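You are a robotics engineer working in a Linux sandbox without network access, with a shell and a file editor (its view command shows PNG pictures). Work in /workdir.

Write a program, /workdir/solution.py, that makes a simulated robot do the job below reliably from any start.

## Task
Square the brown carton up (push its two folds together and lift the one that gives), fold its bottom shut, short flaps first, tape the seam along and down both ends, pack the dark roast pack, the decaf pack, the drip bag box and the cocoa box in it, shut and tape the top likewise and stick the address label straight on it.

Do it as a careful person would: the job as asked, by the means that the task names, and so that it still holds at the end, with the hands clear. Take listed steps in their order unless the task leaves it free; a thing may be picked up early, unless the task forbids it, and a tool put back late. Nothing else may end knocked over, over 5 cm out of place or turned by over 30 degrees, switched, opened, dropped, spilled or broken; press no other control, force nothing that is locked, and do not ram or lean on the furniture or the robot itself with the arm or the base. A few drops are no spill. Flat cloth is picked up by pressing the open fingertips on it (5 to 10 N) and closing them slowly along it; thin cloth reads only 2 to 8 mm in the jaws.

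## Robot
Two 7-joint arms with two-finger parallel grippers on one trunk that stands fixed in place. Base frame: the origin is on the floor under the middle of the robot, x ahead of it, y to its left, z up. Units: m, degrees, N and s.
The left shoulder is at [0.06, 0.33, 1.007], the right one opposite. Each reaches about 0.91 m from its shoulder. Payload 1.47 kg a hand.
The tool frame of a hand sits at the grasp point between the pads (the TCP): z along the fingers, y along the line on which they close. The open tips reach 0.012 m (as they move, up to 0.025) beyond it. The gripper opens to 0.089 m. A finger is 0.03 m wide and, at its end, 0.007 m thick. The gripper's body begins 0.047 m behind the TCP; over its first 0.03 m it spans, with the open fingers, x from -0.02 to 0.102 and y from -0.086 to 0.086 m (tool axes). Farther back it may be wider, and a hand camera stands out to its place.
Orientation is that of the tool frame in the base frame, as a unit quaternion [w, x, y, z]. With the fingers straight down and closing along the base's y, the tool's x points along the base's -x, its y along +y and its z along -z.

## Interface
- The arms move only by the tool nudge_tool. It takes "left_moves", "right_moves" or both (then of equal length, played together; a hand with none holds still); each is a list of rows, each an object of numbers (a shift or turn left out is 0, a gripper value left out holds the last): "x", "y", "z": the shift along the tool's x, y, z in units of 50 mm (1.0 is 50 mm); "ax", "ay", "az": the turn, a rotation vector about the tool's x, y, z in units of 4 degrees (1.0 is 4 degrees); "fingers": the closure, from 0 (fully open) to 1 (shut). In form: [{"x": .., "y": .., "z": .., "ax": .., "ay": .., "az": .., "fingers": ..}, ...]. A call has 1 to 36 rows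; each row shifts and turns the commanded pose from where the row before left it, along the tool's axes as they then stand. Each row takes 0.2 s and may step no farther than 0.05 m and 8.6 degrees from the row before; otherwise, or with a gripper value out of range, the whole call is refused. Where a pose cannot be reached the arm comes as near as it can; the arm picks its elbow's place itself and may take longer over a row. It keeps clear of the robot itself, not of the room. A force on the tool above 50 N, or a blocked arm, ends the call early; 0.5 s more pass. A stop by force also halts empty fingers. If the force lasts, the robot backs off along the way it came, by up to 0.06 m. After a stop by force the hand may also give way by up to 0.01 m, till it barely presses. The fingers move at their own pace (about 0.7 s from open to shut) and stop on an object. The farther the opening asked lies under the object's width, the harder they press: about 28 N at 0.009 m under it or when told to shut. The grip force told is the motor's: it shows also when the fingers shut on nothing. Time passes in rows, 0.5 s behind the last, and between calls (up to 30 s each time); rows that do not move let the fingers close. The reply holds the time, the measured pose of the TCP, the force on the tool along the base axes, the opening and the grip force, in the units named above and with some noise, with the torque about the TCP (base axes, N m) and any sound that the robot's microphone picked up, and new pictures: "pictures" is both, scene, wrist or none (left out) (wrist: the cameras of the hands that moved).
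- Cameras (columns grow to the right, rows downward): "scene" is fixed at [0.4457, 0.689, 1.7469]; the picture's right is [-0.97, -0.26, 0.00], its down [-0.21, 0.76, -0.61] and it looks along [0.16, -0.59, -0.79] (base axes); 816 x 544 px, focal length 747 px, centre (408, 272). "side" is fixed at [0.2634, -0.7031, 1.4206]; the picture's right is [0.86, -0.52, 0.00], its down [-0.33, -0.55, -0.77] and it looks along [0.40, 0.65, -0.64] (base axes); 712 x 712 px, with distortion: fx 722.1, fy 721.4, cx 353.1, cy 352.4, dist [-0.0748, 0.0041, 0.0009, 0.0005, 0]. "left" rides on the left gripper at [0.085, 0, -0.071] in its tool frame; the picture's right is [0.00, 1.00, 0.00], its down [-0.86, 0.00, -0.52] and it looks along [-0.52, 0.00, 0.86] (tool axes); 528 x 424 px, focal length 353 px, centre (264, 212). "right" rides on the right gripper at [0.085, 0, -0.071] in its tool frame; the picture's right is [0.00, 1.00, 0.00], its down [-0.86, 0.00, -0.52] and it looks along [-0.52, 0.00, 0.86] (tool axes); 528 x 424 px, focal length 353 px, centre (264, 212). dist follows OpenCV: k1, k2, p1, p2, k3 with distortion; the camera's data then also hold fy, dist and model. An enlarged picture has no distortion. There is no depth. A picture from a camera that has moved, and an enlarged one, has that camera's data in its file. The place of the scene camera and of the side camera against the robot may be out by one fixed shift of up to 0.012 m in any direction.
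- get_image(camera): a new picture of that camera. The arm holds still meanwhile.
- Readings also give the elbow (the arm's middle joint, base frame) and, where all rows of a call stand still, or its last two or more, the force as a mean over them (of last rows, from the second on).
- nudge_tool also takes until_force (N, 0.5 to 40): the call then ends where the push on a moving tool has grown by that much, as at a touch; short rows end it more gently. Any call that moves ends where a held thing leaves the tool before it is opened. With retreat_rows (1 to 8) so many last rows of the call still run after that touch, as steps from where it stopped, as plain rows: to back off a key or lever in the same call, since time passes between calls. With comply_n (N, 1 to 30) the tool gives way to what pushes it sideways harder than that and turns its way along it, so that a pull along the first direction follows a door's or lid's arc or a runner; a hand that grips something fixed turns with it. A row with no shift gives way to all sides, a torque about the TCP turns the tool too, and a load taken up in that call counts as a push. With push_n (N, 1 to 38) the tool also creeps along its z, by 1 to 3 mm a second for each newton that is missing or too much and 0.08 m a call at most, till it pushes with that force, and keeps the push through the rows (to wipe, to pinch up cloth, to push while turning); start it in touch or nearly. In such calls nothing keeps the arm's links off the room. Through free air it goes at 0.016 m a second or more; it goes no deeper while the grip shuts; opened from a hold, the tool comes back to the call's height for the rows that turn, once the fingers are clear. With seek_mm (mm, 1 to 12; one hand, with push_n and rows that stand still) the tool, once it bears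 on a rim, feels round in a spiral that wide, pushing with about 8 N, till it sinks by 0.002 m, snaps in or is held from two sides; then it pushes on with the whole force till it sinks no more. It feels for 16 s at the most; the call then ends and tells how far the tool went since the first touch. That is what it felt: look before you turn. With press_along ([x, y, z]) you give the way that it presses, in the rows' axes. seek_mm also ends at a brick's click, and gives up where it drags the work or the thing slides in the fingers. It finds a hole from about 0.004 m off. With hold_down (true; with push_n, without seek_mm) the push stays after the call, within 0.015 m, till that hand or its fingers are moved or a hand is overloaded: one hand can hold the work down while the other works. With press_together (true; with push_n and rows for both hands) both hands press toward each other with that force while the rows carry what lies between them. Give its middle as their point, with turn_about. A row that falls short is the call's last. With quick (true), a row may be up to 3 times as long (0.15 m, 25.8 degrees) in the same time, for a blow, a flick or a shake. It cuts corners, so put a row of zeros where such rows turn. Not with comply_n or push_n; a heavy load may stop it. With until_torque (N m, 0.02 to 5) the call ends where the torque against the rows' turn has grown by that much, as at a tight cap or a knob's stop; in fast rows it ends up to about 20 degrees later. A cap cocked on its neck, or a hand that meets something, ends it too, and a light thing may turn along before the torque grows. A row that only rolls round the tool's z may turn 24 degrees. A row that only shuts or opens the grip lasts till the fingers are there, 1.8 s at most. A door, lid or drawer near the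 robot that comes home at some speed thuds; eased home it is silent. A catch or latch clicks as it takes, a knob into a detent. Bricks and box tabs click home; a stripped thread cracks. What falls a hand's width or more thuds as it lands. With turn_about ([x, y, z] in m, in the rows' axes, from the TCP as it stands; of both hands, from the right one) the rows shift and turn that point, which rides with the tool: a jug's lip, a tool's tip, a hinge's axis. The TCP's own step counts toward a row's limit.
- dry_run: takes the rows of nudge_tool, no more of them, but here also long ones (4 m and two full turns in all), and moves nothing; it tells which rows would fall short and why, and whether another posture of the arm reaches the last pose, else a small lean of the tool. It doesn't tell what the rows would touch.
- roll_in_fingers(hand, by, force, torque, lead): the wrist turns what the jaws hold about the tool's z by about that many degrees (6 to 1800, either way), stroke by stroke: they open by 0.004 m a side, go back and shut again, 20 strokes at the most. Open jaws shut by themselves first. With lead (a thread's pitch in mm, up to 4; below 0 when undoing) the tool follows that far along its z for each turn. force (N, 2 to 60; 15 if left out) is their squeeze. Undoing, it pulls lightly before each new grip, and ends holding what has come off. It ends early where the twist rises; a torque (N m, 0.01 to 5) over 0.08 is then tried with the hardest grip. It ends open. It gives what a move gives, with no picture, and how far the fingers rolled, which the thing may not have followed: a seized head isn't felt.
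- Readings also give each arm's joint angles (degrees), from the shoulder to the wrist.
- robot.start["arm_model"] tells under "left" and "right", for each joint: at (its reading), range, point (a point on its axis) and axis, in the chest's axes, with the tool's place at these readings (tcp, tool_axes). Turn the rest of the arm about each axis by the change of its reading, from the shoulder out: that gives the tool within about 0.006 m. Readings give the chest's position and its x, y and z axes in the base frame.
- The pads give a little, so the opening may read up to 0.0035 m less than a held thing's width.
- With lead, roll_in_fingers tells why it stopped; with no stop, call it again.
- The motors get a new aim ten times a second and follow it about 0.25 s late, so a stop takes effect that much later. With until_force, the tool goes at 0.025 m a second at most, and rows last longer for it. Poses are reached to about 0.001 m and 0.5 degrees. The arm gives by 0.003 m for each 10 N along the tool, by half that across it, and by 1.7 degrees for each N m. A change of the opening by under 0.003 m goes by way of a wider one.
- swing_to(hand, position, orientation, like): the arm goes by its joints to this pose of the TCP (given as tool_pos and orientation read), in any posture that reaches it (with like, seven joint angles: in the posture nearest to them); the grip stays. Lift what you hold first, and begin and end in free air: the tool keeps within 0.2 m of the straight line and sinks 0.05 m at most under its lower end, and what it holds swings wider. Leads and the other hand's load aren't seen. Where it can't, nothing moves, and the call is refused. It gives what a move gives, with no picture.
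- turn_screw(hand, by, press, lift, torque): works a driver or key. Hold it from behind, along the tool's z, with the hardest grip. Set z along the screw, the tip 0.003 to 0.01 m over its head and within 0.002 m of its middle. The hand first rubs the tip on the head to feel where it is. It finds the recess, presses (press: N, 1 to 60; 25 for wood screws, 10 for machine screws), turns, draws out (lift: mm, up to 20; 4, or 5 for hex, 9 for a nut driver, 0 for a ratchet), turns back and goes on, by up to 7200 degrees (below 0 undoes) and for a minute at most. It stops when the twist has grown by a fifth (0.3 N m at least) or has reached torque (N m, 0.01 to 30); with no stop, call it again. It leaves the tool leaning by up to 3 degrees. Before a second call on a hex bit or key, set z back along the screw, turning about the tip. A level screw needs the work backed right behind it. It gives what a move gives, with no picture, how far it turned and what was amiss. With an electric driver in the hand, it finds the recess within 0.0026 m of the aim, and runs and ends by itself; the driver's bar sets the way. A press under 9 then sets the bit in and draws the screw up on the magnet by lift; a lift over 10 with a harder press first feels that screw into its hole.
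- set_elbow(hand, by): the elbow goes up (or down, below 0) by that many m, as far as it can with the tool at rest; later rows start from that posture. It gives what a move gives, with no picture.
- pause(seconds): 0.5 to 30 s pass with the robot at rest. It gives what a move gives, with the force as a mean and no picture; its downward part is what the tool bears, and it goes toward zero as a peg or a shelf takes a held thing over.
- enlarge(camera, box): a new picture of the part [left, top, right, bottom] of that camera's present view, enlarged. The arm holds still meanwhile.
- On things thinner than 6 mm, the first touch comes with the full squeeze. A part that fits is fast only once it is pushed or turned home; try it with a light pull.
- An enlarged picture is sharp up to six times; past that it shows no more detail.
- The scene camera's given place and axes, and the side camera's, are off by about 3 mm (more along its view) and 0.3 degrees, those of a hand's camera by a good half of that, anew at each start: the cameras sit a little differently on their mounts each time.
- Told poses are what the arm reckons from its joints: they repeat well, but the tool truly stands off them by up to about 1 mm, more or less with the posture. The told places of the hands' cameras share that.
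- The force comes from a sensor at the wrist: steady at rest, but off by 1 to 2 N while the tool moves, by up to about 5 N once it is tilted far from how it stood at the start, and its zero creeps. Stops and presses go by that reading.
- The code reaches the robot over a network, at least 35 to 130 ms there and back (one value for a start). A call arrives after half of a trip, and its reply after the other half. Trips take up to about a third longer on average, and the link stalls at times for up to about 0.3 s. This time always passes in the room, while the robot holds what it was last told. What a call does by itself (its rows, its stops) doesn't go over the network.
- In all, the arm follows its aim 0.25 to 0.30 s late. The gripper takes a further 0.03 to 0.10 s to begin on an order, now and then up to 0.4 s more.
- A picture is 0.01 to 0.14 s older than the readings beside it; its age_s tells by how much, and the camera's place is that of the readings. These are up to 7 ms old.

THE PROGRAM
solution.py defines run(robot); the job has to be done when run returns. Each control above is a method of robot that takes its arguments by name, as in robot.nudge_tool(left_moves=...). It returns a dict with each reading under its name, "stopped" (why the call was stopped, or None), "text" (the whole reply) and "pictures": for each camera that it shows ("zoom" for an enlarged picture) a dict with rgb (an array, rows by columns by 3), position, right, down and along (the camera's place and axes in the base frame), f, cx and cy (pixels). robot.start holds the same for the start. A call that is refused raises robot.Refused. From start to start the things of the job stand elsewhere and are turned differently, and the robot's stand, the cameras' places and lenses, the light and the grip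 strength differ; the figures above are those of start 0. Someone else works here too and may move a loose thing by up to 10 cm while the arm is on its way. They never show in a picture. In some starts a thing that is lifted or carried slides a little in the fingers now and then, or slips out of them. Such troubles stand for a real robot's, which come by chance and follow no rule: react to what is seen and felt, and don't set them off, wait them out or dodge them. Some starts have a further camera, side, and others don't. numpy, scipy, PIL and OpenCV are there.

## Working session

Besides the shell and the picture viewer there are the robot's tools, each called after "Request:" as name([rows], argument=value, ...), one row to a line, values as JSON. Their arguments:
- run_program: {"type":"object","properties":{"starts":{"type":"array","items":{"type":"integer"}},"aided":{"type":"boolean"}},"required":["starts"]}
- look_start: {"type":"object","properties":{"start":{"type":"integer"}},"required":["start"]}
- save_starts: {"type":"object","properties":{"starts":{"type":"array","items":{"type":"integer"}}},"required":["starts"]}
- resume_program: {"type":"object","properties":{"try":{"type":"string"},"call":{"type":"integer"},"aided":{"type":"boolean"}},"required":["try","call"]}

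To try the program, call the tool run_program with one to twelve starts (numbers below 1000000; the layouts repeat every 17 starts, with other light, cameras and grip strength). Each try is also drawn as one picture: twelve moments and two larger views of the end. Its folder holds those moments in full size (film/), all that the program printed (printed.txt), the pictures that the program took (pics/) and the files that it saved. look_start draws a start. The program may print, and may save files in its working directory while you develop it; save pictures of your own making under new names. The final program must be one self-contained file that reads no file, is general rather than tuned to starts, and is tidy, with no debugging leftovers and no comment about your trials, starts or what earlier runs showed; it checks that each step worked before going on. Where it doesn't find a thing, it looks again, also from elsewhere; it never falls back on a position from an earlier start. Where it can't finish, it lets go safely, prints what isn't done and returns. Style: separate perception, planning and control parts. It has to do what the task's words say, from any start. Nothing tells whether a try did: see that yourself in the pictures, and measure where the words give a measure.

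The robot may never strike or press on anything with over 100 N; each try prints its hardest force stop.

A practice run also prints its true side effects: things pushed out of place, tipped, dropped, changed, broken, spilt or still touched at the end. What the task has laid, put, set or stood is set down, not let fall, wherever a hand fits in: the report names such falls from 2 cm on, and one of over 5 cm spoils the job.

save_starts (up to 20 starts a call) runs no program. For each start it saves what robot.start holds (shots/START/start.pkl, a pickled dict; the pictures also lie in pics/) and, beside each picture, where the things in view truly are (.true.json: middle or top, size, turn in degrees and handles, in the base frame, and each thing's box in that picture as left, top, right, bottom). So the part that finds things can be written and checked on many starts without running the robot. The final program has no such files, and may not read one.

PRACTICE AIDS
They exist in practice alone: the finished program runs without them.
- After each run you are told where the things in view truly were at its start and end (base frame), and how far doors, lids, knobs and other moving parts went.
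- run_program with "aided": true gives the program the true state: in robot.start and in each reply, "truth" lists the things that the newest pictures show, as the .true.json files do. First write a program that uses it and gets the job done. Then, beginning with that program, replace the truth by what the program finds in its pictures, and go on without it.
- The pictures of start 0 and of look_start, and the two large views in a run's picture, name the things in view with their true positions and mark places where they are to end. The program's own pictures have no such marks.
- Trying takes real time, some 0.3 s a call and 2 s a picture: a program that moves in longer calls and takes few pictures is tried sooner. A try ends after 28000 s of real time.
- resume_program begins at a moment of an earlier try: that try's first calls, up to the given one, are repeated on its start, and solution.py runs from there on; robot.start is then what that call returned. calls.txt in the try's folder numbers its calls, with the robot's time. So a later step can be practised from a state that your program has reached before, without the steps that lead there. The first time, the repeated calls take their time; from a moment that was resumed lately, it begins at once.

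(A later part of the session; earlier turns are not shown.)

Request:
run_program(starts=[18,19,20,21,22,23,24,25], aided=true)

```text
start 18: the program ran to its end; ended at 894 s after 495 calls; force stops 0; side effects: none; picture: runs/069_start18/film.png
truly, at the start (base frame, m): brown carton middle [0.68, 0.035, 0.742], turned -90.0 degrees; dark roast pack middle [0.588, 0.385, 0.762], turned -69.0 degrees; brown carton inside top [0.63, 0.035, 0.838], turned -90.0 degrees; decaf pack middle [0.585, -0.332, 0.762], turned -2.0 degrees; drip bag box middle [0.543, 0.261, 0.76], turned -33.0 degrees; cocoa box middle [0.693, -0.322, 0.761], turned -1.0 degrees; address label middle [0.678, 0.335, 0.815], turned -90.0 degrees; brown carton back bottom flap middle [0.576, -0.155, 0.752], turned to 0.0 degrees (shut 90.0, open 0.0); brown carton right bottom flap middle [0.58, -0.17, 0.745], turned to -0.0 degrees (shut 90.0, open 0.0); brown carton left bottom flap middle [0.58, 0.05, 0.749], turned to 0.0 degrees (shut 90.0, open 0.0); brown carton front bottom flap middle [0.576, 0.035, 0.742], turned to 0.0 degrees (shut 90.0, open 0.0); brown carton back wall middle [0.68, -0.155, 0.752], turned to 178.0 degrees (shut 90.0, open 0.0); brown carton right wall middle [0.68, -0.17, 0.745], turned to 2.0 degrees (shut 90.0, open 0.0); brown carton left wall middle [0.68, 0.05, 0.749], turned to 2.0 degrees (shut 90.0, open 0.0); label feeder middle [0.706, 0.335, 0.777], turned -90.0 degrees
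truly, at the end (base frame, m): brown carton middle [0.666, 0.037, 0.891], turned 128.0 degrees; dark roast pack middle [0.588, 0.385, 0.762], turned -69.0 degrees; brown carton inside top [0.589, -0.022, 0.941], turned 128.0 degrees; decaf pack middle [0.585, -0.332, 0.762], turned -2.0 degrees; drip bag box middle [0.543, 0.261, 0.76], turned -33.0 degrees; cocoa box middle [0.723, -0.326, 0.761], turned -76.0 degrees; address label middle [0.678, 0.335, 0.815], turned -90.0 degrees; brown carton back bottom flap middle [0.54, -0.054, 0.977], turned to 52.4 degrees (shut 90.0, open 0.0); brown carton back wall middle [0.51, -0.078, 0.891], turned to 91.8 degrees (shut 90.0, open 0.0); brown carton right wall middle [0.519, 0.068, 0.891], turned to 88.2 degrees (shut 90.0, open 0.0); brown carton right bottom flap middle [0.547, 0.029, 0.944], turned to 88.9 degrees (shut 90.0, open 0.0); brown carton left bottom flap middle [0.628, -0.07, 0.944], turned to 88.9 degrees (shut 90.0, open 0.0); brown carton left wall middle [0.656, -0.108, 0.891], turned to 88.2 degrees (shut 90.0, open 0.0); brown carton front bottom flap middle [0.637, 0.015, 0.979], turned to 49.0 degrees (shut 90.0, open 0.0); brown carton back top flap middle [0.51, -0.077, 0.788], turned to 1.3 degrees (shut 90.0, open 0.0); brown carton right top flap middle [0.519, 0.068, 0.792], turned to 0.2 degrees (shut 90.0, open 0.0)
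truly, parts that move: brown carton back bottom flap turns from 90 (shut) to 0 (open) degrees: 0 at the start, -1.5 to 90.3 on the way, 52.4 at the end; brown carton right bottom flap turns from 90 (shut) to 0 (open) degrees: -0 at the start, -0 to 97.2 on the way, 88.9 at the end; brown carton left bottom flap turns from 90 (shut) to 0 (open) degrees: 0 at the start, 0 to 96.5 on the way, 88.9 at the end; brown carton front bottom flap turns from 90 (shut) to 0 (open) degrees: 0 at the start, 0 to 90.2 on the way, 49 at the end; brown carton back wall turns from 90 (shut) to 0 (open) degrees: 178 at the start, 45 to 178 on the way, 91.8 at the end; brown carton right wall turns from 90 (shut) to 0 (open) degrees: 2 at the start, 2 to 135 on the way, 88.2 at the end; brown carton left wall turns from 90 (shut) to 0 (open) degrees: 2 at the start, 2 to 135 on the way, 88.2 at the end; brown carton right top flap turns from 90 (shut) to 0 (open) degrees: -0 at the start, -0 to 0.2 on the way, 0.2 at the end
 fallen [814 -307 768] 163 -4 179 | true [816 -310 767] yaw 163 tilt 176
[213]   fallen [798 -291 768] 162 -4 179 | true [800 -293 767] yaw 163 tilt 176
[234] While taping its bottom: it has not worked in 4 tries.
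[242]    not done: taping its bottom
[259]   fallen [722 -475 812] -75 -15 276 | true [718 -476 796] yaw -76 tilt 90
[285]   fallen [899 -389 769] -167 -1 -2 | true [899 -389 769] yaw -167 tilt 0
[286] While fetching the tape gun: a pose is out of reach.
[302]   fallen [898 -389 770] -167 -1 -2 | true [899 -389 769] yaw -167 tilt 0
[303] While fetching the tape gun: a pose is out of reach.
[319]   fallen [899 -388 770] -167 -1 -2 | true [899 -389 769] yaw -167 tilt 0
[320] While fetching the tape gun: a pose is out of reach.
[327] While taping its bottom: it has not worked in 4 tries.
[335]    not done: taping its bottom
[346]   fallen [898 -389 770] -167 -1 -2 | true [899 -389 769] yaw -167 tilt 0
[347] While fetching the tape gun: a pose is out of reach.
[363]   fallen [898 -389 770] -167 -1 -2 | true [899 -389 769] yaw -167 tilt 0
[364] While fetching the tape gun: a pose is out of reach.
[380]   fallen [899 -389 770] -167 -1 -2 | true [899 -389 769] yaw -167 tilt 0
[381] While fetching the tape gun: a pose is out of reach.
[397]   fallen [899 -388 770] -167 -1 -2 | true [899 -389 769] yaw -167 tilt 0
[398] While fetching the tape gun: a pose is out of reach.
[405] While taping its bottom: it has not worked in 4 tries.
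[413]    not done: taping its bottom
[424]   fallen [899 -389 770] -167 -1 -2 | true [899 -389 769] yaw -167 tilt 0
[425] While fetching the tape gun: a pose is out of reach.
[441]   fallen [899 -388 771] -167 -1 -2 | true [899 -389 769] yaw -167 tilt 0
[442] While fetching the tape gun: a pose is out of reach.
[458]   fallen [899 -389 770] -167 -1 -2 | true [899 -389 769] yaw -167 tilt 0
[459] While fetching the tape gun: a pose is out of reach.
[475]   fallen [897 -389 772] -167 3 4 | true [899 -389 769] yaw -167 tilt 0
[476] While fetching the tape gun: a pose is out of reach.
[483] While taping its bottom: it has not worked in 4 tries.
[491]    not done: taping its bottom
[491] Gave up taping its bottom: it has not worked in 5 tries.
[495] Not done: taping its bottom; putting the tape gun back; turning it over; packing the dark roast pack; packing the decaf pack; packing the drip bag box; packing the cocoa box; folding its top shut; taping its top; putting the tape gun back again; sticking the label on.
[495] t894 wall 1336

start 19: the program ran to its end; ended at 890 s after 533 calls; force stops 0; side effects: none; picture: runs/069_start19/film.png
truly, at the start (base frame, m): brown carton middle [0.68, -0.015, 0.742], turned -90.0 degrees; dark roast pack middle [0.54, 0.241, 0.762], turned -98.0 degrees; brown carton inside top [0.63, -0.015, 0.838], turned -90.0 degrees; decaf pack middle [0.585, -0.382, 0.762], turned -2.0 degrees; drip bag box middle [0.715, 0.162, 0.76], turned -3.0 degrees; cocoa box middle [0.741, -0.373, 0.761], turned -12.0 degrees; address label middle [0.678, 0.285, 0.815], turned -90.0 degrees; brown carton left bottom flap middle [0.58, 0.0, 0.749], turned to 0.0 degrees (shut 90.0, open 0.0); label feeder middle [0.706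, 0.285, 0.777], turned -90.0 degrees; brown carton front bottom flap middle [0.576, -0.015, 0.742], turned to 0.0 degrees (shut 90.0, open 0.0); brown carton left wall middle [0.68, 0.0, 0.749], turned to 2.0 degrees (shut 90.0, open 0.0)
truly, at the end (base frame, m): brown carton middle [0.584, 0.092, 0.891], turned 150.0 degrees; dark roast pack middle [0.54, 0.241, 0.762], turned -98.0 degrees; decaf pack middle [0.585, -0.382, 0.762], turned -2.0 degrees; drip bag box middle [0.738, 0.177, 0.76], turned -3.0 degrees; cocoa box middle [0.76, -0.355, 0.761], turned -12.0 degrees; address label middle [0.678, 0.285, 0.815], turned -90.0 degrees; brown carton back bottom flap middle [0.504, -0.044, 0.978], turned to 49.7 degrees (shut 90.0, open 0.0); brown carton front bottom flap middle [0.565, 0.06, 0.978], turned to 49.5 degrees (shut 90.0, open 0.0); brown carton right bottom flap middle [0.48, 0.04, 0.945], turned to 87.6 degrees (shut 90.0, open 0.0); brown carton back wall middle [0.486, -0.076, 0.891], turned to 90.1 degrees (shut 90.0, open 0.0); brown carton right wall middle [0.438, 0.064, 0.891], turned to 89.9 degrees (shut 90.0, open 0.0); brown carton left bottom flap middle [0.59, -0.024, 0.945], turned to 87.5 degrees (shut 90.0, open 0.0); brown carton left wall middle [0.631, -0.049, 0.891], turned to 89.9 degrees (shut 90.0, open 0.0); brown carton back top flap middle [0.486, -0.075, 0.788], turned to 0.4 degrees (shut 90.0, open 0.0); brown carton right top flap middle [0.438, 0.065, 0.792], turned to 0.2 degrees (shut 90.0, open 0.0); brown carton front top flap middle [0.583, 0.091, 0.788], turned to 0.3 degrees (shut 90.0, open 0.0)
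truly, parts that move: brown carton left bottom flap turns from 90 (shut) to 0 (open) degrees: 0 at the start, -0.4 to 97.2 on the way, 87.5 at the end; brown carton front bottom flap turns from 90 (shut) to 0 (open) degrees: 0 at the start, 0 to 90.2 on the way, 49.5 at the end; brown carton left wall turns from 90 (shut) to 0 (open) degrees: 2 at the start, 2 to 135 on the way, 89.9 at the end; brown carton left top flap turns from 90 (shut) to 0 (open) degrees: 0 at the start, 0 to 1.7 on the way, 1.7 at the end; brown carton front top flap turns from 90 (shut) to 0 (open) degrees: 0 at the start, 0 to 5.1 on the way, 0.3 at the end; brown carton back wall turns from 90 (shut) to 0 (open) degrees: 178 at the start, 45 to 178 on the way, 90.1 at the end; brown carton back top flap turns from 90 (shut) to 0 (open) degrees: 0 at the start, 0 to 3.1 on the way, 0.4 at the end; brown carton right wall turns from 90 (shut) to 0 (open) degrees: 2 at the start, 2 to 135 on the way, 89.9 at the end
[125] DROP row 44 from [677 -93 1254]
[125] While taping its bottom: injected.
[133]    not done: taping its bottom
[146]   fallen [846 -128 767] 3 0 -1 | true [695 -99 1212] yaw 44 tilt 92
[151] While fetching the tape gun: it has slipped out of the fingers.
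[174] While fetching the tape gun: the tape gun cannot be found.
[196] While fetching the tape gun: the tape gun cannot be found.
[218] While fetching the tape gun: the tape gun cannot be found.
[224] While taping its bottom: it has not worked in 4 tries.
[232]    not done: taping its bottom
[250] While fetching the tape gun: the tape gun cannot be found.
[272] While fetching the tape gun: the tape gun cannot be found.
[295] While fetching the tape gun: the tape gun cannot be found.
[317] While fetching the tape gun: the tape gun cannot be found.
[323] While taping its bottom: it has not worked in 4 tries.
[331]    not done: taping its bottom
[349] While fetching the tape gun: the tape gun cannot be found.
[371] While fetching the tape gun: the tape gun cannot be found.
[393] While fetching the tape gun: the tape gun cannot be found.
[415] While fetching the tape gun: the tape gun cannot be found.
[422] While taping its bottom: it has not worked in 4 tries.
[430]    not done: taping its bottom
[448] While fetching the tape gun: the tape gun cannot be found.
[470] While fetching the tape gun: the tape gun cannot be found.
[493] While fetching the tape gun: the tape gun cannot be found.
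[515] While fetching the tape gun: the tape gun cannot be found.
[521] While taping its bottom: it has not worked in 4 tries.
[529]    not done: taping its bottom
[529] Gave up taping its bottom: it has not worked in 5 tries.
[533] Not done: taping its bottom; putting the tape gun back; turning it over; packing the dark roast pack; packing the decaf pack; packing the drip bag box; packing the cocoa box; folding its top shut; taping its top; putting the tape gun back again; sticking the label on.
[533] t890 wall 1452

start 20: the program ran to its end; ended at 978 s after 635 calls; force stops 0; side effects: parcel gun on the floor; picture: runs/069_start20/film.png
truly, at the start (base frame, m): brown carton middle [0.648, 0.022, 0.742], turned -88.0 degrees; dark roast pack middle [0.567, 0.272, 0.762], turned -90.0 degrees; brown carton inside top [0.598, 0.02, 0.838], turned -88.0 degrees; decaf pack middle [0.601, -0.317, 0.762], turned -10.0 degrees; drip bag box middle [0.706, 0.206, 0.76], turned -176.0 degrees; cocoa box middle [0.77, -0.325, 0.761], turned -153.0 degrees; address label middle [0.642, 0.326, 0.815], turned -90.0 degrees; label feeder middle [0.67, 0.325, 0.777], turned -90.0 degrees; brown carton left bottom flap middle [0.547, 0.033, 0.749], turned to 0.0 degrees (shut 90.0, open 0.0); brown carton front bottom flap middle [0.544, 0.018, 0.742], turned to 0.0 degrees (shut 90.0, open 0.0); brown carton back bottom flap middle [0.551, -0.172, 0.752], turned to 0.0 degrees (shut 90.0, open 0.0); brown carton right bottom flap middle [0.555, -0.187, 0.745], turned to -0.0 degrees (shut 90.0, open 0.0); brown carton left wall middle [0.647, 0.037, 0.749], turned to 2.0 degrees (shut 90.0, open 0.0); brown carton back wall middle [0.654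, -0.168, 0.752], turned to 178.0 degrees (shut 90.0, open 0.0); brown carton right wall middle [0.655, -0.183, 0.745], turned to 2.0 degrees (shut 90.0, open 0.0); brown carton left top flap middle [0.747, 0.04, 0.749], turned to 0.0 degrees (shut 90.0, open 0.0)
truly, at the end (base frame, m): brown carton middle [0.684, 0.029, 0.891], turned 137.0 degrees; dark roast pack middle [0.567, 0.272, 0.762], turned -90.0 degrees; brown carton inside top [0.618, -0.042, 0.941], turned 137.0 degrees; decaf pack middle [0.538, -0.334, 0.762], turned 1.0 degrees; drip bag box middle [0.719, 0.183, 0.76], turned -176.0 degrees; cocoa box middle [0.786, -0.322, 0.761], turned -145.0 degrees; address label middle [0.642, 0.326, 0.815], turned -90.0 degrees; brown carton back bottom flap middle [0.575, -0.081, 0.976], turned to 52.7 degrees (shut 90.0, open 0.0); brown carton back wall middle [0.549, -0.109, 0.891], turned to 91.7 degrees (shut 90.0, open 0.0); brown carton left bottom flap middle [0.664, -0.083, 0.944], turned to 88.9 degrees (shut 90.0, open 0.0); brown carton right wall middle [0.534, 0.036, 0.891], turned to 88.3 degrees (shut 90.0, open 0.0); brown carton right bottom flap middle [0.569, 0.002, 0.944], turned to 88.9 degrees (shut 90.0, open 0.0); brown carton left wall middle [0.698, -0.116, 0.891], turned to 88.3 degrees (shut 90.0, open 0.0); brown carton back top flap middle [0.549, -0.108, 0.788], turned to 1.2 degrees (shut 90.0, open 0.0); label feeder middle [0.67, 0.325, 0.777], turned -90.0 degrees; brown carton front bottom flap middle [0.659, 0.002, 0.978], turned to 49.5 degrees (shut 90.0, open 0.0)
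truly, parts that move: brown carton left bottom flap turns from 90 (shut) to 0 (open) degrees: 0 at the start, -0.2 to 96.7 on the way, 88.9 at the end; brown carton front bottom flap turns from 90 (shut) to 0 (open) degrees: 0 at the start, 0 to 90.2 on the way, 49.5 at the end; brown carton back bottom flap turns from 90 (shut) to 0 (open) degrees: 0 at the start, -1.5 to 90.3 on the way, 52.7 at the end; brown carton right bottom flap turns from 90 (shut) to 0 (open) degrees: -0 at the start, -0 to 96.7 on the way, 88.9 at the end; brown carton left wall turns from 90 (shut) to 0 (open) degrees: 2 at the start, 2 to 135 on the way, 88.3 at the end; brown carton back wall turns from 90 (shut) to 0 (open) degrees: 178 at the start, 45 to 178 on the way, 91.7 at the end; brown carton right wall turns from 90 (shut) to 0 (open) degrees: 2 at the start, 2 to 135 on the way, 88.3 at the end; brown carton left top flap turns from 90 (shut) to 0 (open) degrees: 0 at the start, 0 to 0 on the way, 0 at the end
[110] DROP row 24 from [649 -352 1183]
[110] While taping its bottom: injected.
[118]    not done: taping its bottom
[135]   fallen [870 -474 765] 173 -3 179 | true [870 -478 767] yaw 173 tilt 176
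[159]   fallen [769 -479 765] 173 -4 183 | true [769 -480 767] yaw 173 tilt 176
[196] While fetching the tape gun: the tape gun cannot be found.
[224] While fetching the tape gun: the tape gun cannot be found.
[236] While taping its bottom: it has not worked in 4 tries.
[244]    not done: taping its bottom
[268] While fetching the tape gun: the tape gun cannot be found.
[296] While fetching the tape gun: the tape gun cannot be found.
[324] While fetching the tape gun: the tape gun cannot be found.
[352] While fetching the tape gun: the tape gun cannot be found.
[365] While taping its bottom: it has not worked in 4 tries.
[373]    not done: taping its bottom
[397] While fetching the tape gun: the tape gun cannot be found.
[425] While fetching the tape gun: the tape gun cannot be found.
[453] While fetching the tape gun: the tape gun cannot be found.
[481] While fetching the tape gun: the tape gun cannot be found.
[493] While taping its bottom: it has not worked in 4 tries.
[501]    not done: taping its bottom
[525] While fetching the tape gun: the tape gun cannot be found.
[553] While fetching the tape gun: the tape gun cannot be found.
[581]   fallen [563 293 797] -62 73 120 | true [406 -562 731] yaw -168 tilt 160
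[582] While fetching the tape gun: a pose is out of reach.
[611] While fetching the tape gun: the tape gun cannot be found.
[623] While taping its bottom: it has not worked in 4 tries.
[631]    not done: taping its bottom
[631] Gave up taping its bottom: it has not worked in 5 tries.
[635] Not done: taping its bottom; putting the tape gun back; turning it over; packing the dark roast pack; packing the decaf pack; packing the drip bag box; packing the cocoa box; folding its top shut; taping its top; putting the tape gun back again; sticking the label on.
[635] t978 wall 1506

start 21: the program ran to its end; ended at 1675 s after 948 calls; force stops 0; side effects: none; picture: runs/069_start21/film.png
truly, at the start (base frame, m): brown carton middle [0.694, 0.093, 0.742], turned -105.0 degrees; dark roast pack middle [0.621, 0.399, 0.762], turned -149.0 degrees; brown carton inside top [0.646, 0.106, 0.838], turned -105.0 degrees; decaf pack middle [0.562, -0.261, 0.762], turned 10.0 degrees; drip bag box middle [0.694, 0.271, 0.76], turned -3.0 degrees; cocoa box middle [0.763, -0.271, 0.761], turned -11.0 degrees; address label middle [0.758, 0.414, 0.815], turned -120.0 degrees; brown carton back bottom flap middle [0.546, -0.064, 0.752], turned to 0.0 degrees (shut 90.0, open 0.0); brown carton right bottom flap middle [0.545, -0.08, 0.745], turned to -0.0 degrees (shut 90.0, open 0.0); brown carton back wall middle [0.646, -0.091, 0.752], turned to 178.0 degrees (shut 90.0, open 0.0); brown carton right wall middle [0.642, -0.106, 0.745], turned to 2.0 degrees (shut 90.0, open 0.0); brown carton front bottom flap middle [0.594, 0.119, 0.742], turned to 0.0 degrees (shut 90.0, open 0.0); brown carton left bottom flap middle [0.601, 0.133, 0.749],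 turned to 0.0 degrees (shut 90.0, open 0.0); brown carton back top flap middle [0.746, -0.117, 0.752], turned to 0.0 degrees (shut 90.0, open 0.0); brown carton right top flap middle [0.739, -0.131, 0.745], turned to -0.0 degrees (shut 90.0, open 0.0); brown carton left wall middle [0.698, 0.108, 0.749], turned to 2.0 degrees (shut 90.0, open 0.0)
truly, at the end (base frame, m): brown carton middle [0.675, 0.034, 0.797], turned -41.0 degrees; dark roast pack middle [0.569, -0.001, 0.769], turned 139.0 degrees; brown carton inside top [0.612, -0.039, 0.748], turned -41.0 degrees; decaf pack middle [0.659, -0.076, 0.769], turned 140.0 degrees; drip bag box middle [0.576, -0.006, 0.811], turned -40.0 degrees; cocoa box middle [0.652, -0.068, 0.812], turned 140.0 degrees; address label middle [0.638, -0.005, 0.855], turned -131.0 degrees; brown carton back top flap middle [0.58, -0.076, 0.853], turned to 90.0 degrees (shut 90.0, open 0.0); brown carton back wall middle [0.549, -0.112, 0.797], turned to 90.1 degrees (shut 90.0, open 0.0); brown carton right top flap middle [0.66, -0.081, 0.849], turned to 89.8 degrees (shut 90.0, open 0.0); brown carton left top flap middle [0.564, 0.003, 0.849], turned to 89.8 degrees (shut 90.0, open 0.0); brown carton left wall middle [0.527, 0.034, 0.797], turned to 89.9 degrees (shut 90.0, open 0.0); brown carton right wall middle [0.697, -0.112, 0.797], turned to 89.9 degrees (shut 90.0, open 0.0); brown carton front top flap middle [0.644, -0.002, 0.853], turned to 90.1 degrees (shut 90.0, open 0.0); brown carton back bottom flap middle [0.58, -0.076, 0.742], turned to 90.0 degrees (shut 90.0, open 0.0)
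truly, parts that move: brown carton back bottom flap turns from 90 (shut) to 0 (open) degrees: 0 at the start, 0 to 90.3 on the way, 90 at the end; brown carton right bottom flap turns from 90 (shut) to 0 (open) degrees: -0 at the start, -0 to 97 on the way, 89.8 at the end; brown carton back wall turns from 90 (shut) to 0 (open) degrees: 178 at the start, 45 to 178 on the way, 90.1 at the end; brown carton right wall turns from 90 (shut) to 0 (open) degrees: 2 at the start, 2 to 135 on the way, 89.9 at the end; brown carton front bottom flap turns from 90 (shut) to 0 (open) degrees: 0 at the start, 0 to 90.3 on the way, 90 at the end; brown carton left bottom flap turns from 90 (shut) to 0 (open) degrees: 0 at the start, -0.1 to 98.1 on the way, 89.8 at the end; brown carton back top flap turns from 90 (shut) to 0 (open) degrees: 0 at the start, -0.7 to 90.3 on the way, 90 at the end; brown carton right top flap turns from 90 (shut) to 0 (open) degrees: -0 at the start, -0.2 to 96.3 on the way, 89.8 at the end
[106] While taping its bottom: it has slipped out of the fingers.
[114]    not done: taping its bottom
[126] DROP row 25 from [649 -347 1192]
[126] While taping its bottom: injected.
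[135]    not done: taping its bottom
[152]   fallen [723 -231 789] -103 -22 271 | true [719 -232 789] yaw -104 tilt 90
[177]   fallen [725 -224 788] -100 -21 -88 | true [720 -224 789] yaw -101 tilt 90
[202]   fallen [730 -217 788] -99 -21 -87 | true [725 -218 789] yaw -100 tilt 90
[226]   fallen [735 -213 788] -99 -21 274 | true [729 -213 789] yaw -100 tilt 90
[241] While taping its bottom: it has not worked in 4 tries.
[250]    not done: taping its bottom
[267]   fallen [741 -215 789] -96 -22 -85 | true [734 -215 789] yaw -97 tilt 90
[291]   fallen [735 -238 808] -86 31 99 | true [729 -237 802] yaw -92 tilt 90
[319]   fallen [753 -228 788] -91 -21 278 | true [744 -229 789] yaw -93 tilt 90
[344]   fallen [754 -219 788] -89 -22 272 | true [749 -220 789] yaw -90 tilt 90
[360] While taping its bottom: it has not worked in 4 tries.
[369]    not done: taping its bottom
[386]   fallen [784 -255 788] -84 -21 -77 | true [772 -257 789] yaw -87 tilt 90
[410]   fallen [763 -276 791] -84 -7 101 | true [753 -276 789] yaw -88 tilt 90
[420] While fetching the tape gun: the right hand has met nothing.
[442]   fallen [763 -275 790] -86 -22 -80 | true [753 -276 789] yaw -88 tilt 90
[446] While fetching the tape gun: the fingers have missed the handle.
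[467]   fallen [764 -275 788] -86 -21 -81 | true [754 -276 789] yaw -89 tilt 90
[615] While packing the decaf pack: it has slipped out of the fingers.
[627]    not done: packing the decaf pack
[698] While packing the cocoa box: it has slipped out of the fingers.
[709]    not done: packing the cocoa box
[779] DROP row 7 from [685 -467 942]
[779] While taping its top: injected.
[787]    not done: taping its top
[804]   fallen [751 -499 768] 39 -4 179 | true [746 -500 767] yaw 39 tilt 176
[835]    BAD FIT top.folded [3.0 5.2 0.0] 0.5 sup 0.96
[881] While taping its top: it has slipped out of the fingers.
[948] The carton is packed, taped and labelled.
[948] t1675 wall 2437

start 22: the program ran to its end; ended at 745 s after 448 calls; force stops 1, the hardest at 50 N; side effects: none; picture: runs/069_start22/film.png
truly, at the start (base frame, m): brown carton middle [0.641, -0.076, 0.742], turned -97.0 degrees; dark roast pack middle [0.542, 0.22, 0.762], turned -98.0 degrees; brown carton inside top [0.592, -0.071, 0.838], turned -97.0 degrees; decaf pack middle [0.588, -0.423, 0.762], turned -7.0 degrees; drip bag box middle [0.798, 0.073, 0.76], turned 0.0 degrees; cocoa box middle [0.696, -0.443, 0.761], turned -1.0 degrees; address label middle [0.68, 0.266, 0.815], turned -86.0 degrees; brown carton back bottom flap middle [0.516, -0.253, 0.752], turned to 0.0 degrees (shut 90.0, open 0.0); brown carton right bottom flap middle [0.518, -0.269, 0.745], turned to -0.0 degrees (shut 90.0, open 0.0); brown carton front bottom flap middle [0.538, -0.065, 0.742], turned to 0.0 degrees (shut 90.0, open 0.0); brown carton left bottom flap middle [0.543, -0.05, 0.749], turned to 0.0 degrees (shut 90.0, open 0.0); brown carton back wall middle [0.619, -0.265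, 0.752], turned to 178.0 degrees (shut 90.0, open 0.0); brown carton right wall middle [0.617, -0.28, 0.745], turned to 2.0 degrees (shut 90.0, open 0.0); brown carton left wall middle [0.643, -0.061, 0.749], turned to 2.0 degrees (shut 90.0, open 0.0); brown carton back top flap middle [0.722, -0.277, 0.752], turned to 0.0 degrees (shut 90.0, open 0.0); brown carton right top flap middle [0.717, -0.292, 0.745], turned to -0.0 degrees (shut 90.0, open 0.0)
truly, at the end (base frame, m): brown carton middle [0.672, 0.031, 0.891], turned 137.0 degrees; dark roast pack middle [0.542, 0.22, 0.762], turned -98.0 degrees; brown carton inside top [0.606, -0.039, 0.941], turned 137.0 degrees; decaf pack middle [0.508, -0.644, 0.762], turned -11.0 degrees; drip bag box middle [0.798, 0.073, 0.76], turned 0.0 degrees; cocoa box middle [0.768, -0.531, 0.761], turned -34.0 degrees; address label middle [0.68, 0.266, 0.815], turned -86.0 degrees; brown carton back bottom flap middle [0.564, -0.081, 0.977], turned to 52.2 degrees (shut 90.0, open 0.0); brown carton back wall middle [0.538, -0.108, 0.891], turned to 90.8 degrees (shut 90.0, open 0.0); brown carton left bottom flap middle [0.652, -0.082, 0.945], turned to 88.1 degrees (shut 90.0, open 0.0); brown carton right wall middle [0.523, 0.038, 0.891], turned to 89.2 degrees (shut 90.0, open 0.0); brown carton right bottom flap middle [0.558, 0.005, 0.945], turned to 88.3 degrees (shut 90.0, open 0.0); brown carton left wall middle [0.686, -0.115, 0.891], turned to 89.2 degrees (shut 90.0, open 0.0); brown carton back top flap middle [0.538, -0.107, 0.788], turned to 1.4 degrees (shut 90.0, open 0.0); brown carton front bottom flap middle [0.647, 0.005, 0.979], turned to 48.7 degrees (shut 90.0, open 0.0); brown carton right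 top flap middle [0.523, 0.038, 0.792], turned to 0.0 degrees (shut 90.0, open 0.0)
truly, parts that move: brown carton back bottom flap turns from 90 (shut) to 0 (open) degrees: 0 at the start, 0 to 90.3 on the way, 52.2 at the end; brown carton right bottom flap turns from 90 (shut) to 0 (open) degrees: -0 at the start, -0 to 96.6 on the way, 88.3 at the end; brown carton front bottom flap turns from 90 (shut) to 0 (open) degrees: 0 at the start, 0 to 90.2 on the way, 48.7 at the end; brown carton left bottom flap turns from 90 (shut) to 0 (open) degrees: 0 at the start, -0.1 to 97.4 on the way, 88.1 at the end; brown carton back wall turns from 90 (shut) to 0 (open) degrees: 178 at the start, 45.4 to 178 on the way, 90.8 at the end; brown carton right wall turns from 90 (shut) to 0 (open) degrees: 2 at the start, 2 to 134.6 on the way, 89.2 at the end; brown carton left wall turns from 90 (shut) to 0 (open) degrees: 2 at the start, 2 to 134.6 on the way, 89.2 at the end; brown carton back top flap turns from 90 (shut) to 0 (open) degrees: 0 at the start, 0 to 3.6 on the way, 1.4 at the end
[105] DROP row 32 from [687 -225 1222]
[105] While taping its bottom: injected.
[113]    not done: taping its bottom
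[130]   fallen [780 -447 766] 177 -5 187 | true [781 -443 767] yaw 177 tilt 176
[161] While fetching the tape gun: the tape gun cannot be found.
[183] While fetching the tape gun: the tape gun cannot be found.
[205] While fetching the tape gun: the tape gun cannot be found.
[211] While taping its bottom: it has not worked in 4 tries.
[219]    not done: taping its bottom
[237] While fetching the tape gun: the tape gun cannot be found.
[259] While fetching the tape gun: the tape gun cannot be found.
[281] While fetching the tape gun: the tape gun cannot be found.
[303] While fetching the tape gun: the tape gun cannot be found.
[309] While taping its bottom: it has not worked in 4 tries.
[318]    not done: taping its bottom
[334]   fallen [670 -678 766] -53 -1 -2 | true [671 -674 769] yaw -53 tilt 0
[339] While fetching the tape gun: it has slipped out of the fingers.
[360]   fallen [667 -470 785] -123 -21 -87 | true [667 -465 789] yaw -124 tilt 90
[366] While fetching the tape gun: a pose is out of reach.
[370] While letting go: a pose is out of reach.
[373] While letting go: a pose is out of reach.
[376] While letting go: a pose is out of reach.
[376] While taping its bottom: the hands do not come clear.
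[382] While letting go: the arm was stopped in row 9 (right hand): the force on the tool passed its limit at 50 N (the readings are from after the stop).
[396]    not done: taping its bottom
[413]   fallen [540 -498 807] 68 -11 -90 | true [542 -499 796] yaw 69 tilt 90
[419] While fetching the tape gun: a pose is out of reach.
[423] While letting go: a pose is out of reach.
[426] While letting go: a pose is out of reach.
[429] While letting go: a pose is out of reach.
[429] While taping its bottom: the hands do not come clear.
[444]    not done: taping its bottom
[444] Gave up taping its bottom: it has not worked in 5 tries.
[448] Not done: taping its bottom; putting the tape gun back; turning it over; packing the dark roast pack; packing the decaf pack; packing the drip bag box; packing the cocoa box; folding its top shut; taping its top; putting the tape gun back again; sticking the label on.
[448] t745 wall 1213

start 23: the program ran to its end; ended at 963 s after 651 calls; force stops 0; side effects: parcel gun on the floor; picture: runs/069_start23/film.png
truly, at the start (base frame, m): brown carton middle [0.68, -0.065, 0.742], turned -90.0 degrees; dark roast pack middle [0.547, 0.092, 0.762], turned 17.0 degrees; brown carton inside top [0.63, -0.065, 0.838], turned -90.0 degrees; decaf pack middle [0.585, -0.432, 0.762], turned -2.0 degrees; drip bag box middle [0.715, 0.112, 0.76], turned -3.0 degrees; cocoa box middle [0.71, -0.432, 0.761], turned 2.0 degrees; address label middle [0.678, 0.235, 0.815], turned -90.0 degrees; brown carton back bottom flap middle [0.576, -0.255, 0.752], turned to 0.0 degrees (shut 90.0, open 0.0); brown carton right bottom flap middle [0.58, -0.27, 0.745], turned to -0.0 degrees (shut 90.0, open 0.0); brown carton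 back wall middle [0.68, -0.255, 0.752], turned to 178.0 degrees (shut 90.0, open 0.0); brown carton front bottom flap middle [0.576, -0.065, 0.742], turned to 0.0 degrees (shut 90.0, open 0.0); brown carton right wall middle [0.68, -0.27, 0.745], turned to 2.0 degrees (shut 90.0, open 0.0); brown carton left bottom flap middle [0.58, -0.05, 0.749], turned to 0.0 degrees (shut 90.0, open 0.0); brown carton left wall middle [0.68, -0.05, 0.749], turned to 2.0 degrees (shut 90.0, open 0.0)
truly, at the end (base frame, m): brown carton middle [0.679, -0.003, 0.891], turned 137.0 degrees; dark roast pack middle [0.567, 0.166, 0.762], turned 16.0 degrees; brown carton inside top [0.614, -0.074, 0.941], turned 137.0 degrees; decaf pack middle [0.585, -0.432, 0.762], turned -2.0 degrees; drip bag box middle [0.733, 0.132, 0.76], turned -3.0 degrees; cocoa box middle [0.759, -0.404, 0.761], turned 2.0 degrees; address label middle [0.678, 0.235, 0.815], turned -90.0 degrees; brown carton back bottom flap middle [0.57, -0.114, 0.976], turned to 52.8 degrees (shut 90.0, open 0.0); brown carton back wall middle [0.544, -0.142, 0.891], turned to 91.7 degrees (shut 90.0, open 0.0); brown carton left bottom flap middle [0.659, -0.115, 0.944], turned to 88.9 degrees (shut 90.0, open 0.0); brown carton right bottom flap middle [0.564, -0.03, 0.944], turned to 88.9 degrees (shut 90.0, open 0.0); brown carton left wall middle [0.694, -0.148, 0.891], turned to 88.3 degrees (shut 90.0, open 0.0); brown carton back top flap middle [0.545, -0.141, 0.788], turned to 1.9 degrees (shut 90.0, open 0.0); brown carton front bottom flap middle [0.654, -0.03, 0.978], turned to 49.5 degrees (shut 90.0, open 0.0); brown carton right wall middle [0.529, 0.003, 0.891], turned to 88.3 degrees (shut 90.0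, open 0.0); label feeder middle [0.706, 0.235, 0.777], turned -90.0 degrees
truly, parts that move: brown carton back bottom flap turns from 90 (shut) to 0 (open) degrees: 0 at the start, -1.5 to 90.3 on the way, 52.8 at the end; brown carton right bottom flap turns from 90 (shut) to 0 (open) degrees: -0 at the start, -0 to 96.8 on the way, 88.9 at the end; brown carton back wall turns from 90 (shut) to 0 (open) degrees: 178 at the start, 45.5 to 178 on the way, 91.7 at the end; brown carton front bottom flap turns from 90 (shut) to 0 (open) degrees: 0 at the start, 0 to 90.2 on the way, 49.5 at the end; brown carton right wall turns from 90 (shut) to 0 (open) degrees: 2 at the start, 2 to 134.5 on the way, 88.3 at the end; brown carton left bottom flap turns from 90 (shut) to 0 (open) degrees: 0 at the start, -0.3 to 96.9 on the way, 88.9 at the end; brown carton left wall turns from 90 (shut) to 0 (open) degrees: 2 at the start, 2 to 134.5 on the way, 88.3 at the end; brown carton left top flap turns from 90 (shut) to 0 (open) degrees: 0 at the start, 0 to 0 on the way, 0 at the end
[123] DROP row 11 from [625 -497 1033]
[123] While taping its bottom: injected.
[131]    not done: taping its bottom
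[155] While fetching the tape gun: the tape gun cannot be found.
[183] While fetching the tape gun: the tape gun cannot be found.
[211] While fetching the tape gun: the tape gun cannot be found.
[239] While fetching the tape gun: the tape gun cannot be found.
[252] While taping its bottom: it has not worked in 4 tries.
[260]    not done: taping its bottom
[284] While fetching the tape gun: the tape gun cannot be found.
[312] While fetching the tape gun: the tape gun cannot be found.
[340] While fetching the tape gun: the tape gun cannot be found.
[368] While fetching the tape gun: the tape gun cannot be found.
[380] While taping its bottom: it has not worked in 4 tries.
[388]    not done: taping its bottom
[412] While fetching the tape gun: the tape gun cannot be found.
[440] While fetching the tape gun: the tape gun cannot be found.
[469] While fetching the tape gun: the tape gun cannot be found.
[497] While fetching the tape gun: the tape gun cannot be found.
[509] While taping its bottom: it has not worked in 4 tries.
[517]    not done: taping its bottom
[541] While fetching the tape gun: the tape gun cannot be found.
[570] While fetching the tape gun: the tape gun cannot be found.
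[598] While fetching the tape gun: the tape gun cannot be found.
[626] While fetching the tape gun: the tape gun cannot be found.
[639] While taping its bottom: it has not worked in 4 tries.
[647]    not done: taping its bottom
[647] Gave up taping its bottom: it has not worked in 5 tries.
[651] Not done: taping its bottom; putting the tape gun back; turning it over; packing the dark roast pack; packing the decaf pack; packing the drip bag box; packing the cocoa box; folding its top shut; taping its top; putting the tape gun back again; sticking the label on.
[651] t963 wall 1439

start 24: the program ran to its end; ended at 1754 s after 1169 calls; force stops 0; side effects: none; picture: runs/069_start24/film.png
truly, at the start (base frame, m): brown carton middle [0.655, 0.1, 0.742], turned -90.0 degrees; dark roast pack middle [0.588, 0.28, 0.762], turned -95.0 degrees; brown carton inside top [0.605, 0.099, 0.838], turned -90.0 degrees; decaf pack middle [0.587, -0.27, 0.762], turned -26.0 degrees; drip bag box middle [0.876, 0.254, 0.76], turned -134.0 degrees; cocoa box middle [0.754, -0.317, 0.761], turned -1.0 degrees; address label middle [0.636, 0.43, 0.815], turned -94.0 degrees; label feeder middle [0.664, 0.429, 0.777], turned -94.0 degrees; brown carton left bottom flap middle [0.555, 0.114, 0.749], turned to 0.0 degrees (shut 90.0, open 0.0); brown carton left wall middle [0.654, 0.115, 0.749], turned to 2.0 degrees (shut 90.0, open 0.0); brown carton front bottom flap middle [0.551, 0.099, 0.742], turned to 0.0 degrees (shut 90.0, open 0.0); brown carton left top flap middle [0.754, 0.115, 0.749], turned to 0.0 degrees (shut 90.0, open 0.0); red tape gun middle [0.679, -0.435, 0.769], turned -2.0 degrees; brown carton front top flap middle [0.758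, 0.1, 0.742], turned to 0.0 degrees (shut 90.0, open 0.0)
truly, at the end (base frame, m): brown carton middle [0.675, 0.035, 0.797], turned -43.0 degrees; dark roast pack middle [0.57, -0.003, 0.769], turned -43.0 degrees; brown carton inside top [0.61, -0.036, 0.748], turned -43.0 degrees; decaf pack middle [0.654, -0.078, 0.769], turned 137.0 degrees; cocoa box middle [0.645, -0.07, 0.812], turned 137.0 degrees; address label middle [0.636, 0.43, 0.815], turned -94.0 degrees; brown carton back top flap middle [0.571, -0.085, 0.887], turned to 45.7 degrees (shut 90.0, open 0.0); brown carton back wall middle [0.547, -0.111, 0.797], turned to 91.4 degrees (shut 90.0, open 0.0); red tape gun middle [0.672, -0.049, 0.896], turned 137.0 degrees; brown carton right top flap middle [0.658, -0.082, 0.849], turned to 89.8 degrees (shut 90.0, open 0.0); brown carton left top flap middle [0.565, 0.006, 0.849], turned to 89.8 degrees (shut 90.0, open 0.0); brown carton left wall middle [0.529, 0.038, 0.797], turned to 88.6 degrees (shut 90.0, open 0.0); label feeder middle [0.664, 0.429, 0.777], turned -94.0 degrees; brown carton right wall middle [0.694, -0.114, 0.797], turned to 88.6 degrees (shut 90.0, open 0.0); brown carton front top flap middle [0.643, -0.001, 0.853], turned to 90.0 degrees (shut 90.0, open 0.0); brown carton back bottom flap middle [0.58, -0.075, 0.742], turned to 90.0 degrees (shut 90.0, open 0.0)
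truly, parts that move: brown carton left bottom flap turns from 90 (shut) to 0 (open) degrees: 0 at the start, 0 to 97.4 on the way, 89.8 at the end; brown carton left wall turns from 90 (shut) to 0 (open) degrees: 2 at the start, 2 to 135 on the way, 88.6 at the end; brown carton front bottom flap turns from 90 (shut) to 0 (open) degrees: 0 at the start, 0 to 90.2 on the way, 90 at the end; brown carton left top flap turns from 90 (shut) to 0 (open) degrees: 0 at the start, 0 to 96.4 on the way, 89.8 at the end; brown carton front top flap turns from 90 (shut) to 0 (open) degrees: 0 at the start, 0 to 90.2 on the way, 90 at the end; brown carton back bottom flap turns from 90 (shut) to 0 (open) degrees: 0 at the start, -0.8 to 90.3 on the way, 90 at the end; brown carton back wall turns from 90 (shut) to 0 (open) degrees: 178 at the start, 45 to 178 on the way, 91.4 at the end; brown carton back top flap turns from 90 (shut) to 0 (open) degrees: 0 at the start, -1 to 90.3 on the way, 45.7 at the end
While fetching the tape gun: the right hand has met nothing.
[709]   fallen [670 -50 890] 136 -33 -88 | true [672 -49 896] yaw 137 tilt 90
[719] While fetching the tape gun: the right hand has met nothing.
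[732] While taping its top: it has not worked in 4 tries.
[740]    not done: taping its top
[757]   fallen [669 -49 891] 136 -34 -88 | true [672 -49 896] yaw 137 tilt 90
[767] While fetching the tape gun: the right hand has met nothing.
[788]   fallen [670 -49 890] 137 -34 -88 | true [672 -49 896] yaw 137 tilt 90
[798] While fetching the tape gun: the right hand has met nothing.
[820]   fallen [670 -49 890] 137 -34 -88 | true [672 -49 896] yaw 137 tilt 90
[830] While fetching the tape gun: the right hand has met nothing.
[851]   fallen [670 -49 891] 137 -34 -89 | true [672 -49 896] yaw 137 tilt 90
[861] While fetching the tape gun: the right hand has met nothing.
[874] While taping its top: it has not worked in 4 tries.
[882]    not done: taping its top
[899]   fallen [670 -50 890] 137 -34 -89 | true [672 -49 896] yaw 137 tilt 90
[909] While fetching the tape gun: the right hand has met nothing.
[930]   fallen [670 -49 890] 137 -34 -88 | true [672 -49 896] yaw 137 tilt 90
[940] While fetching the tape gun: the right hand has met nothing.
[962]   fallen [670 -49 890] 137 -34 -88 | true [672 -49 896] yaw 137 tilt 90
[972] While fetching the tape gun: the right hand has met nothing.
[993]   fallen [670 -49 890] 137 -34 -88 | true [672 -49 896] yaw 137 tilt 90
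[1003] While fetching the tape gun: the right hand has met nothing.
[1015] While taping its top: it has not worked in 4 tries.
[1023]    not done: taping its top
[1040]   fallen [670 -50 892] 137 -35 -88 | true [672 -49 896] yaw 137 tilt 90
[1050] While fetching the tape gun: the right hand has met nothing.
[1072]   fallen [670 -49 891] 137 -34 -88 | true [672 -49 896] yaw 137 tilt 90
[1082] While fetching the tape gun: the right hand has met nothing.
[1103]   fallen [670 -50 890] 137 -34 -88 | true [672 -49 896] yaw 137 tilt 90
[1113] While fetching the tape gun: the right hand has met nothing.
[1134]   fallen [670 -49 891] 137 -34 -88 | true [672 -49 896] yaw 137 tilt 90
[1144] While fetching the tape gun: the right hand has met nothing.
[1157] While taping its top: it has not worked in 4 tries.
[1165]    not done: taping its top
[1165] Gave up taping its top: it has not worked in 5 tries.
[1169] Not done: taping its top; putting the tape gun back again; sticking the label on.
[1169] t1754 wall 2544

start 25: the program ran to its end; ended at 1906 s after 976 calls; force stops 0; side effects: none; picture: runs/069_start25/film.png
truly, at the start (base frame, m): brown carton middle [0.658, 0.144, 0.742], turned -84.0 degrees; dark roast pack middle [0.593, 0.354, 0.762], turned -29.0 degrees; brown carton inside top [0.609, 0.139, 0.838], turned -84.0 degrees; decaf pack middle [0.58, -0.205, 0.762], turned 21.0 degrees; drip bag box middle [0.71, 0.32, 0.76], turned 3.0 degrees; cocoa box middle [0.715, -0.256, 0.761], turned 83.0 degrees; address label middle [0.728, 0.471, 0.815], turned -120.0 degrees; brown carton back bottom flap middle [0.575, -0.055, 0.752], turned to 0.0 degrees (shut 90.0, open 0.0); brown carton back wall middle [0.678, -0.045,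 0.752], turned to 178.0 degrees (shut 90.0, open 0.0); brown carton front bottom flap middle [0.555, 0.133, 0.742], turned to 0.0 degrees (shut 90.0, open 0.0); brown carton left bottom flap middle [0.557, 0.149, 0.749], turned to 0.0 degrees (shut 90.0, open 0.0); brown carton back top flap middle [0.781, -0.034, 0.752], turned to 0.0 degrees (shut 90.0, open 0.0); brown carton left wall middle [0.657, 0.159, 0.749], turned to 2.0 degrees (shut 90.0, open 0.0)
truly, at the end (base frame, m): brown carton middle [0.669, 0.054, 0.797], turned -41.0 degrees; dark roast pack middle [0.576, 0.008, 0.769], turned -41.0 degrees; brown carton inside top [0.605, -0.019, 0.748], turned -41.0 degrees; decaf pack middle [0.653, -0.059, 0.769], turned 141.0 degrees; drip bag box middle [0.577, 0.006, 0.811], turned -41.0 degrees; cocoa box middle [0.646, -0.057, 0.812], turned 139.0 degrees; address label middle [0.635, 0.015, 0.855], turned -131.0 degrees; brown carton back top flap middle [0.577, -0.059, 0.853], turned to 90.0 degrees (shut 90.0, open 0.0); brown carton back wall middle [0.546, -0.095, 0.797], turned to 91.7 degrees (shut 90.0, open 0.0); brown carton left top flap middle [0.56, 0.022, 0.849], turned to 89.8 degrees (shut 90.0, open 0.0); brown carton left wall middle [0.523, 0.053, 0.797], turned to 88.3 degrees (shut 90.0, open 0.0); brown carton right top flap middle [0.654, -0.064, 0.849], turned to 89.8 degrees (shut 90.0, open 0.0); brown carton front top flap middle [0.637, 0.018, 0.853], turned to 90.1 degrees (shut 90.0, open 0.0); brown carton right wall middle [0.691, -0.095, 0.797], turned to 88.3 degrees (shut 90.0, open 0.0); brown carton back bottom flap middle [0.577, -0.059, 0.742], turned to 90.0 degrees (shut 90.0, open 0.0); brown carton left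 bottom flap middle [0.56, 0.022, 0.745], turned to 89.8 degrees (shut 90.0, open 0.0)
truly, parts that move: brown carton back bottom flap turns from 90 (shut) to 0 (open) degrees: 0 at the start, -1.5 to 90.3 on the way, 90 at the end; brown carton back wall turns from 90 (shut) to 0 (open) degrees: 178 at the start, 45 to 178 on the way, 91.7 at the end; brown carton front bottom flap turns from 90 (shut) to 0 (open) degrees: 0 at the start, 0 to 90.2 on the way, 90 at the end; brown carton left bottom flap turns from 90 (shut) to 0 (open) degrees: 0 at the start, 0 to 96.8 on the way, 89.8 at the end; brown carton back top flap turns from 90 (shut) to 0 (open) degrees: 0 at the start, -0.1 to 90.3 on the way, 90 at the end; brown carton left wall turns from 90 (shut) to 0 (open) degrees: 2 at the start, 2 to 135 on the way, 88.3 at the end; brown carton right bottom flap turns from 90 (shut) to 0 (open) degrees: -0 at the start, -0 to 96.5 on the way, 89.8 at the end; brown carton right wall turns from 90 (shut) to 0 (open) degrees: 2 at the start, 2 to 97.6 on the way, 88.3 at the end
[112] DROP row 21 from [650 -365 1155]
[112] While taping its bottom: injected.
[121]    not done: taping its bottom
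[146]   fallen [657 -386 824] -167 67 90 | true [653 -388 827] yaw -167 tilt 90
[177]   fallen [648 -441 764] 36 -8 182 | true [647 -442 767] yaw 36 tilt 176
[177] While fetching the tape gun: it cannot be reached.
[198]   fallen [648 -441 764] 36 -9 182 | true [647 -442 767] yaw 36 tilt 176
[198] While fetching the tape gun: it cannot be reached.
[219]   fallen [649 -441 763] 36 -8 182 | true [647 -442 767] yaw 36 tilt 176
[244] DROP row 28 from [649 -330 1220]
[244] While taping its bottom: injected.
[252]    not done: taping its bottom
[270]   fallen [728 -377 789] 144 -21 -93 | true [729 -379 789] yaw 144 tilt 90
[391] While packing the dark roast pack: it has slipped out of the fingers.
[402]    not done: packing the dark roast pack
[492] While packing the cocoa box: it has slipped out of the fingers.
[503]    not done: packing the cocoa box
[597] DROP row 49 from [668 -99 1160]
[597] While taping its top: injected.
[606]    not done: taping its top
[617]   fallen [768 -212 770] 106 -1 -1 | true [770 -213 769] yaw 105 tilt 0
[645] DROP row 32 from [702 -192 1219]
[645] While taping its top: injected.
[653]    not done: taping its top
[670]   fallen [827 -423 770] -161 -4 179 | true [831 -423 767] yaw -161 tilt 176
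[698]   fallen [788 -448 763] -158 -3 180 | true [789 -447 767] yaw -158 tilt 176
[729]   fallen [749 -424 769] -61 -31 279 | true [742 -427 789] yaw -61 tilt 90
[729] While fetching the tape gun: it cannot be reached.
[752]   fallen [746 -428 802] -59 -20 278 | true [742 -427 789] yaw -61 tilt 90
[843]    not done: taping its top
[908] While taping its top: it has slipped out of the fingers.
[976] The carton is packed, taped and labelled.
[976] t1906 wall 2785
```

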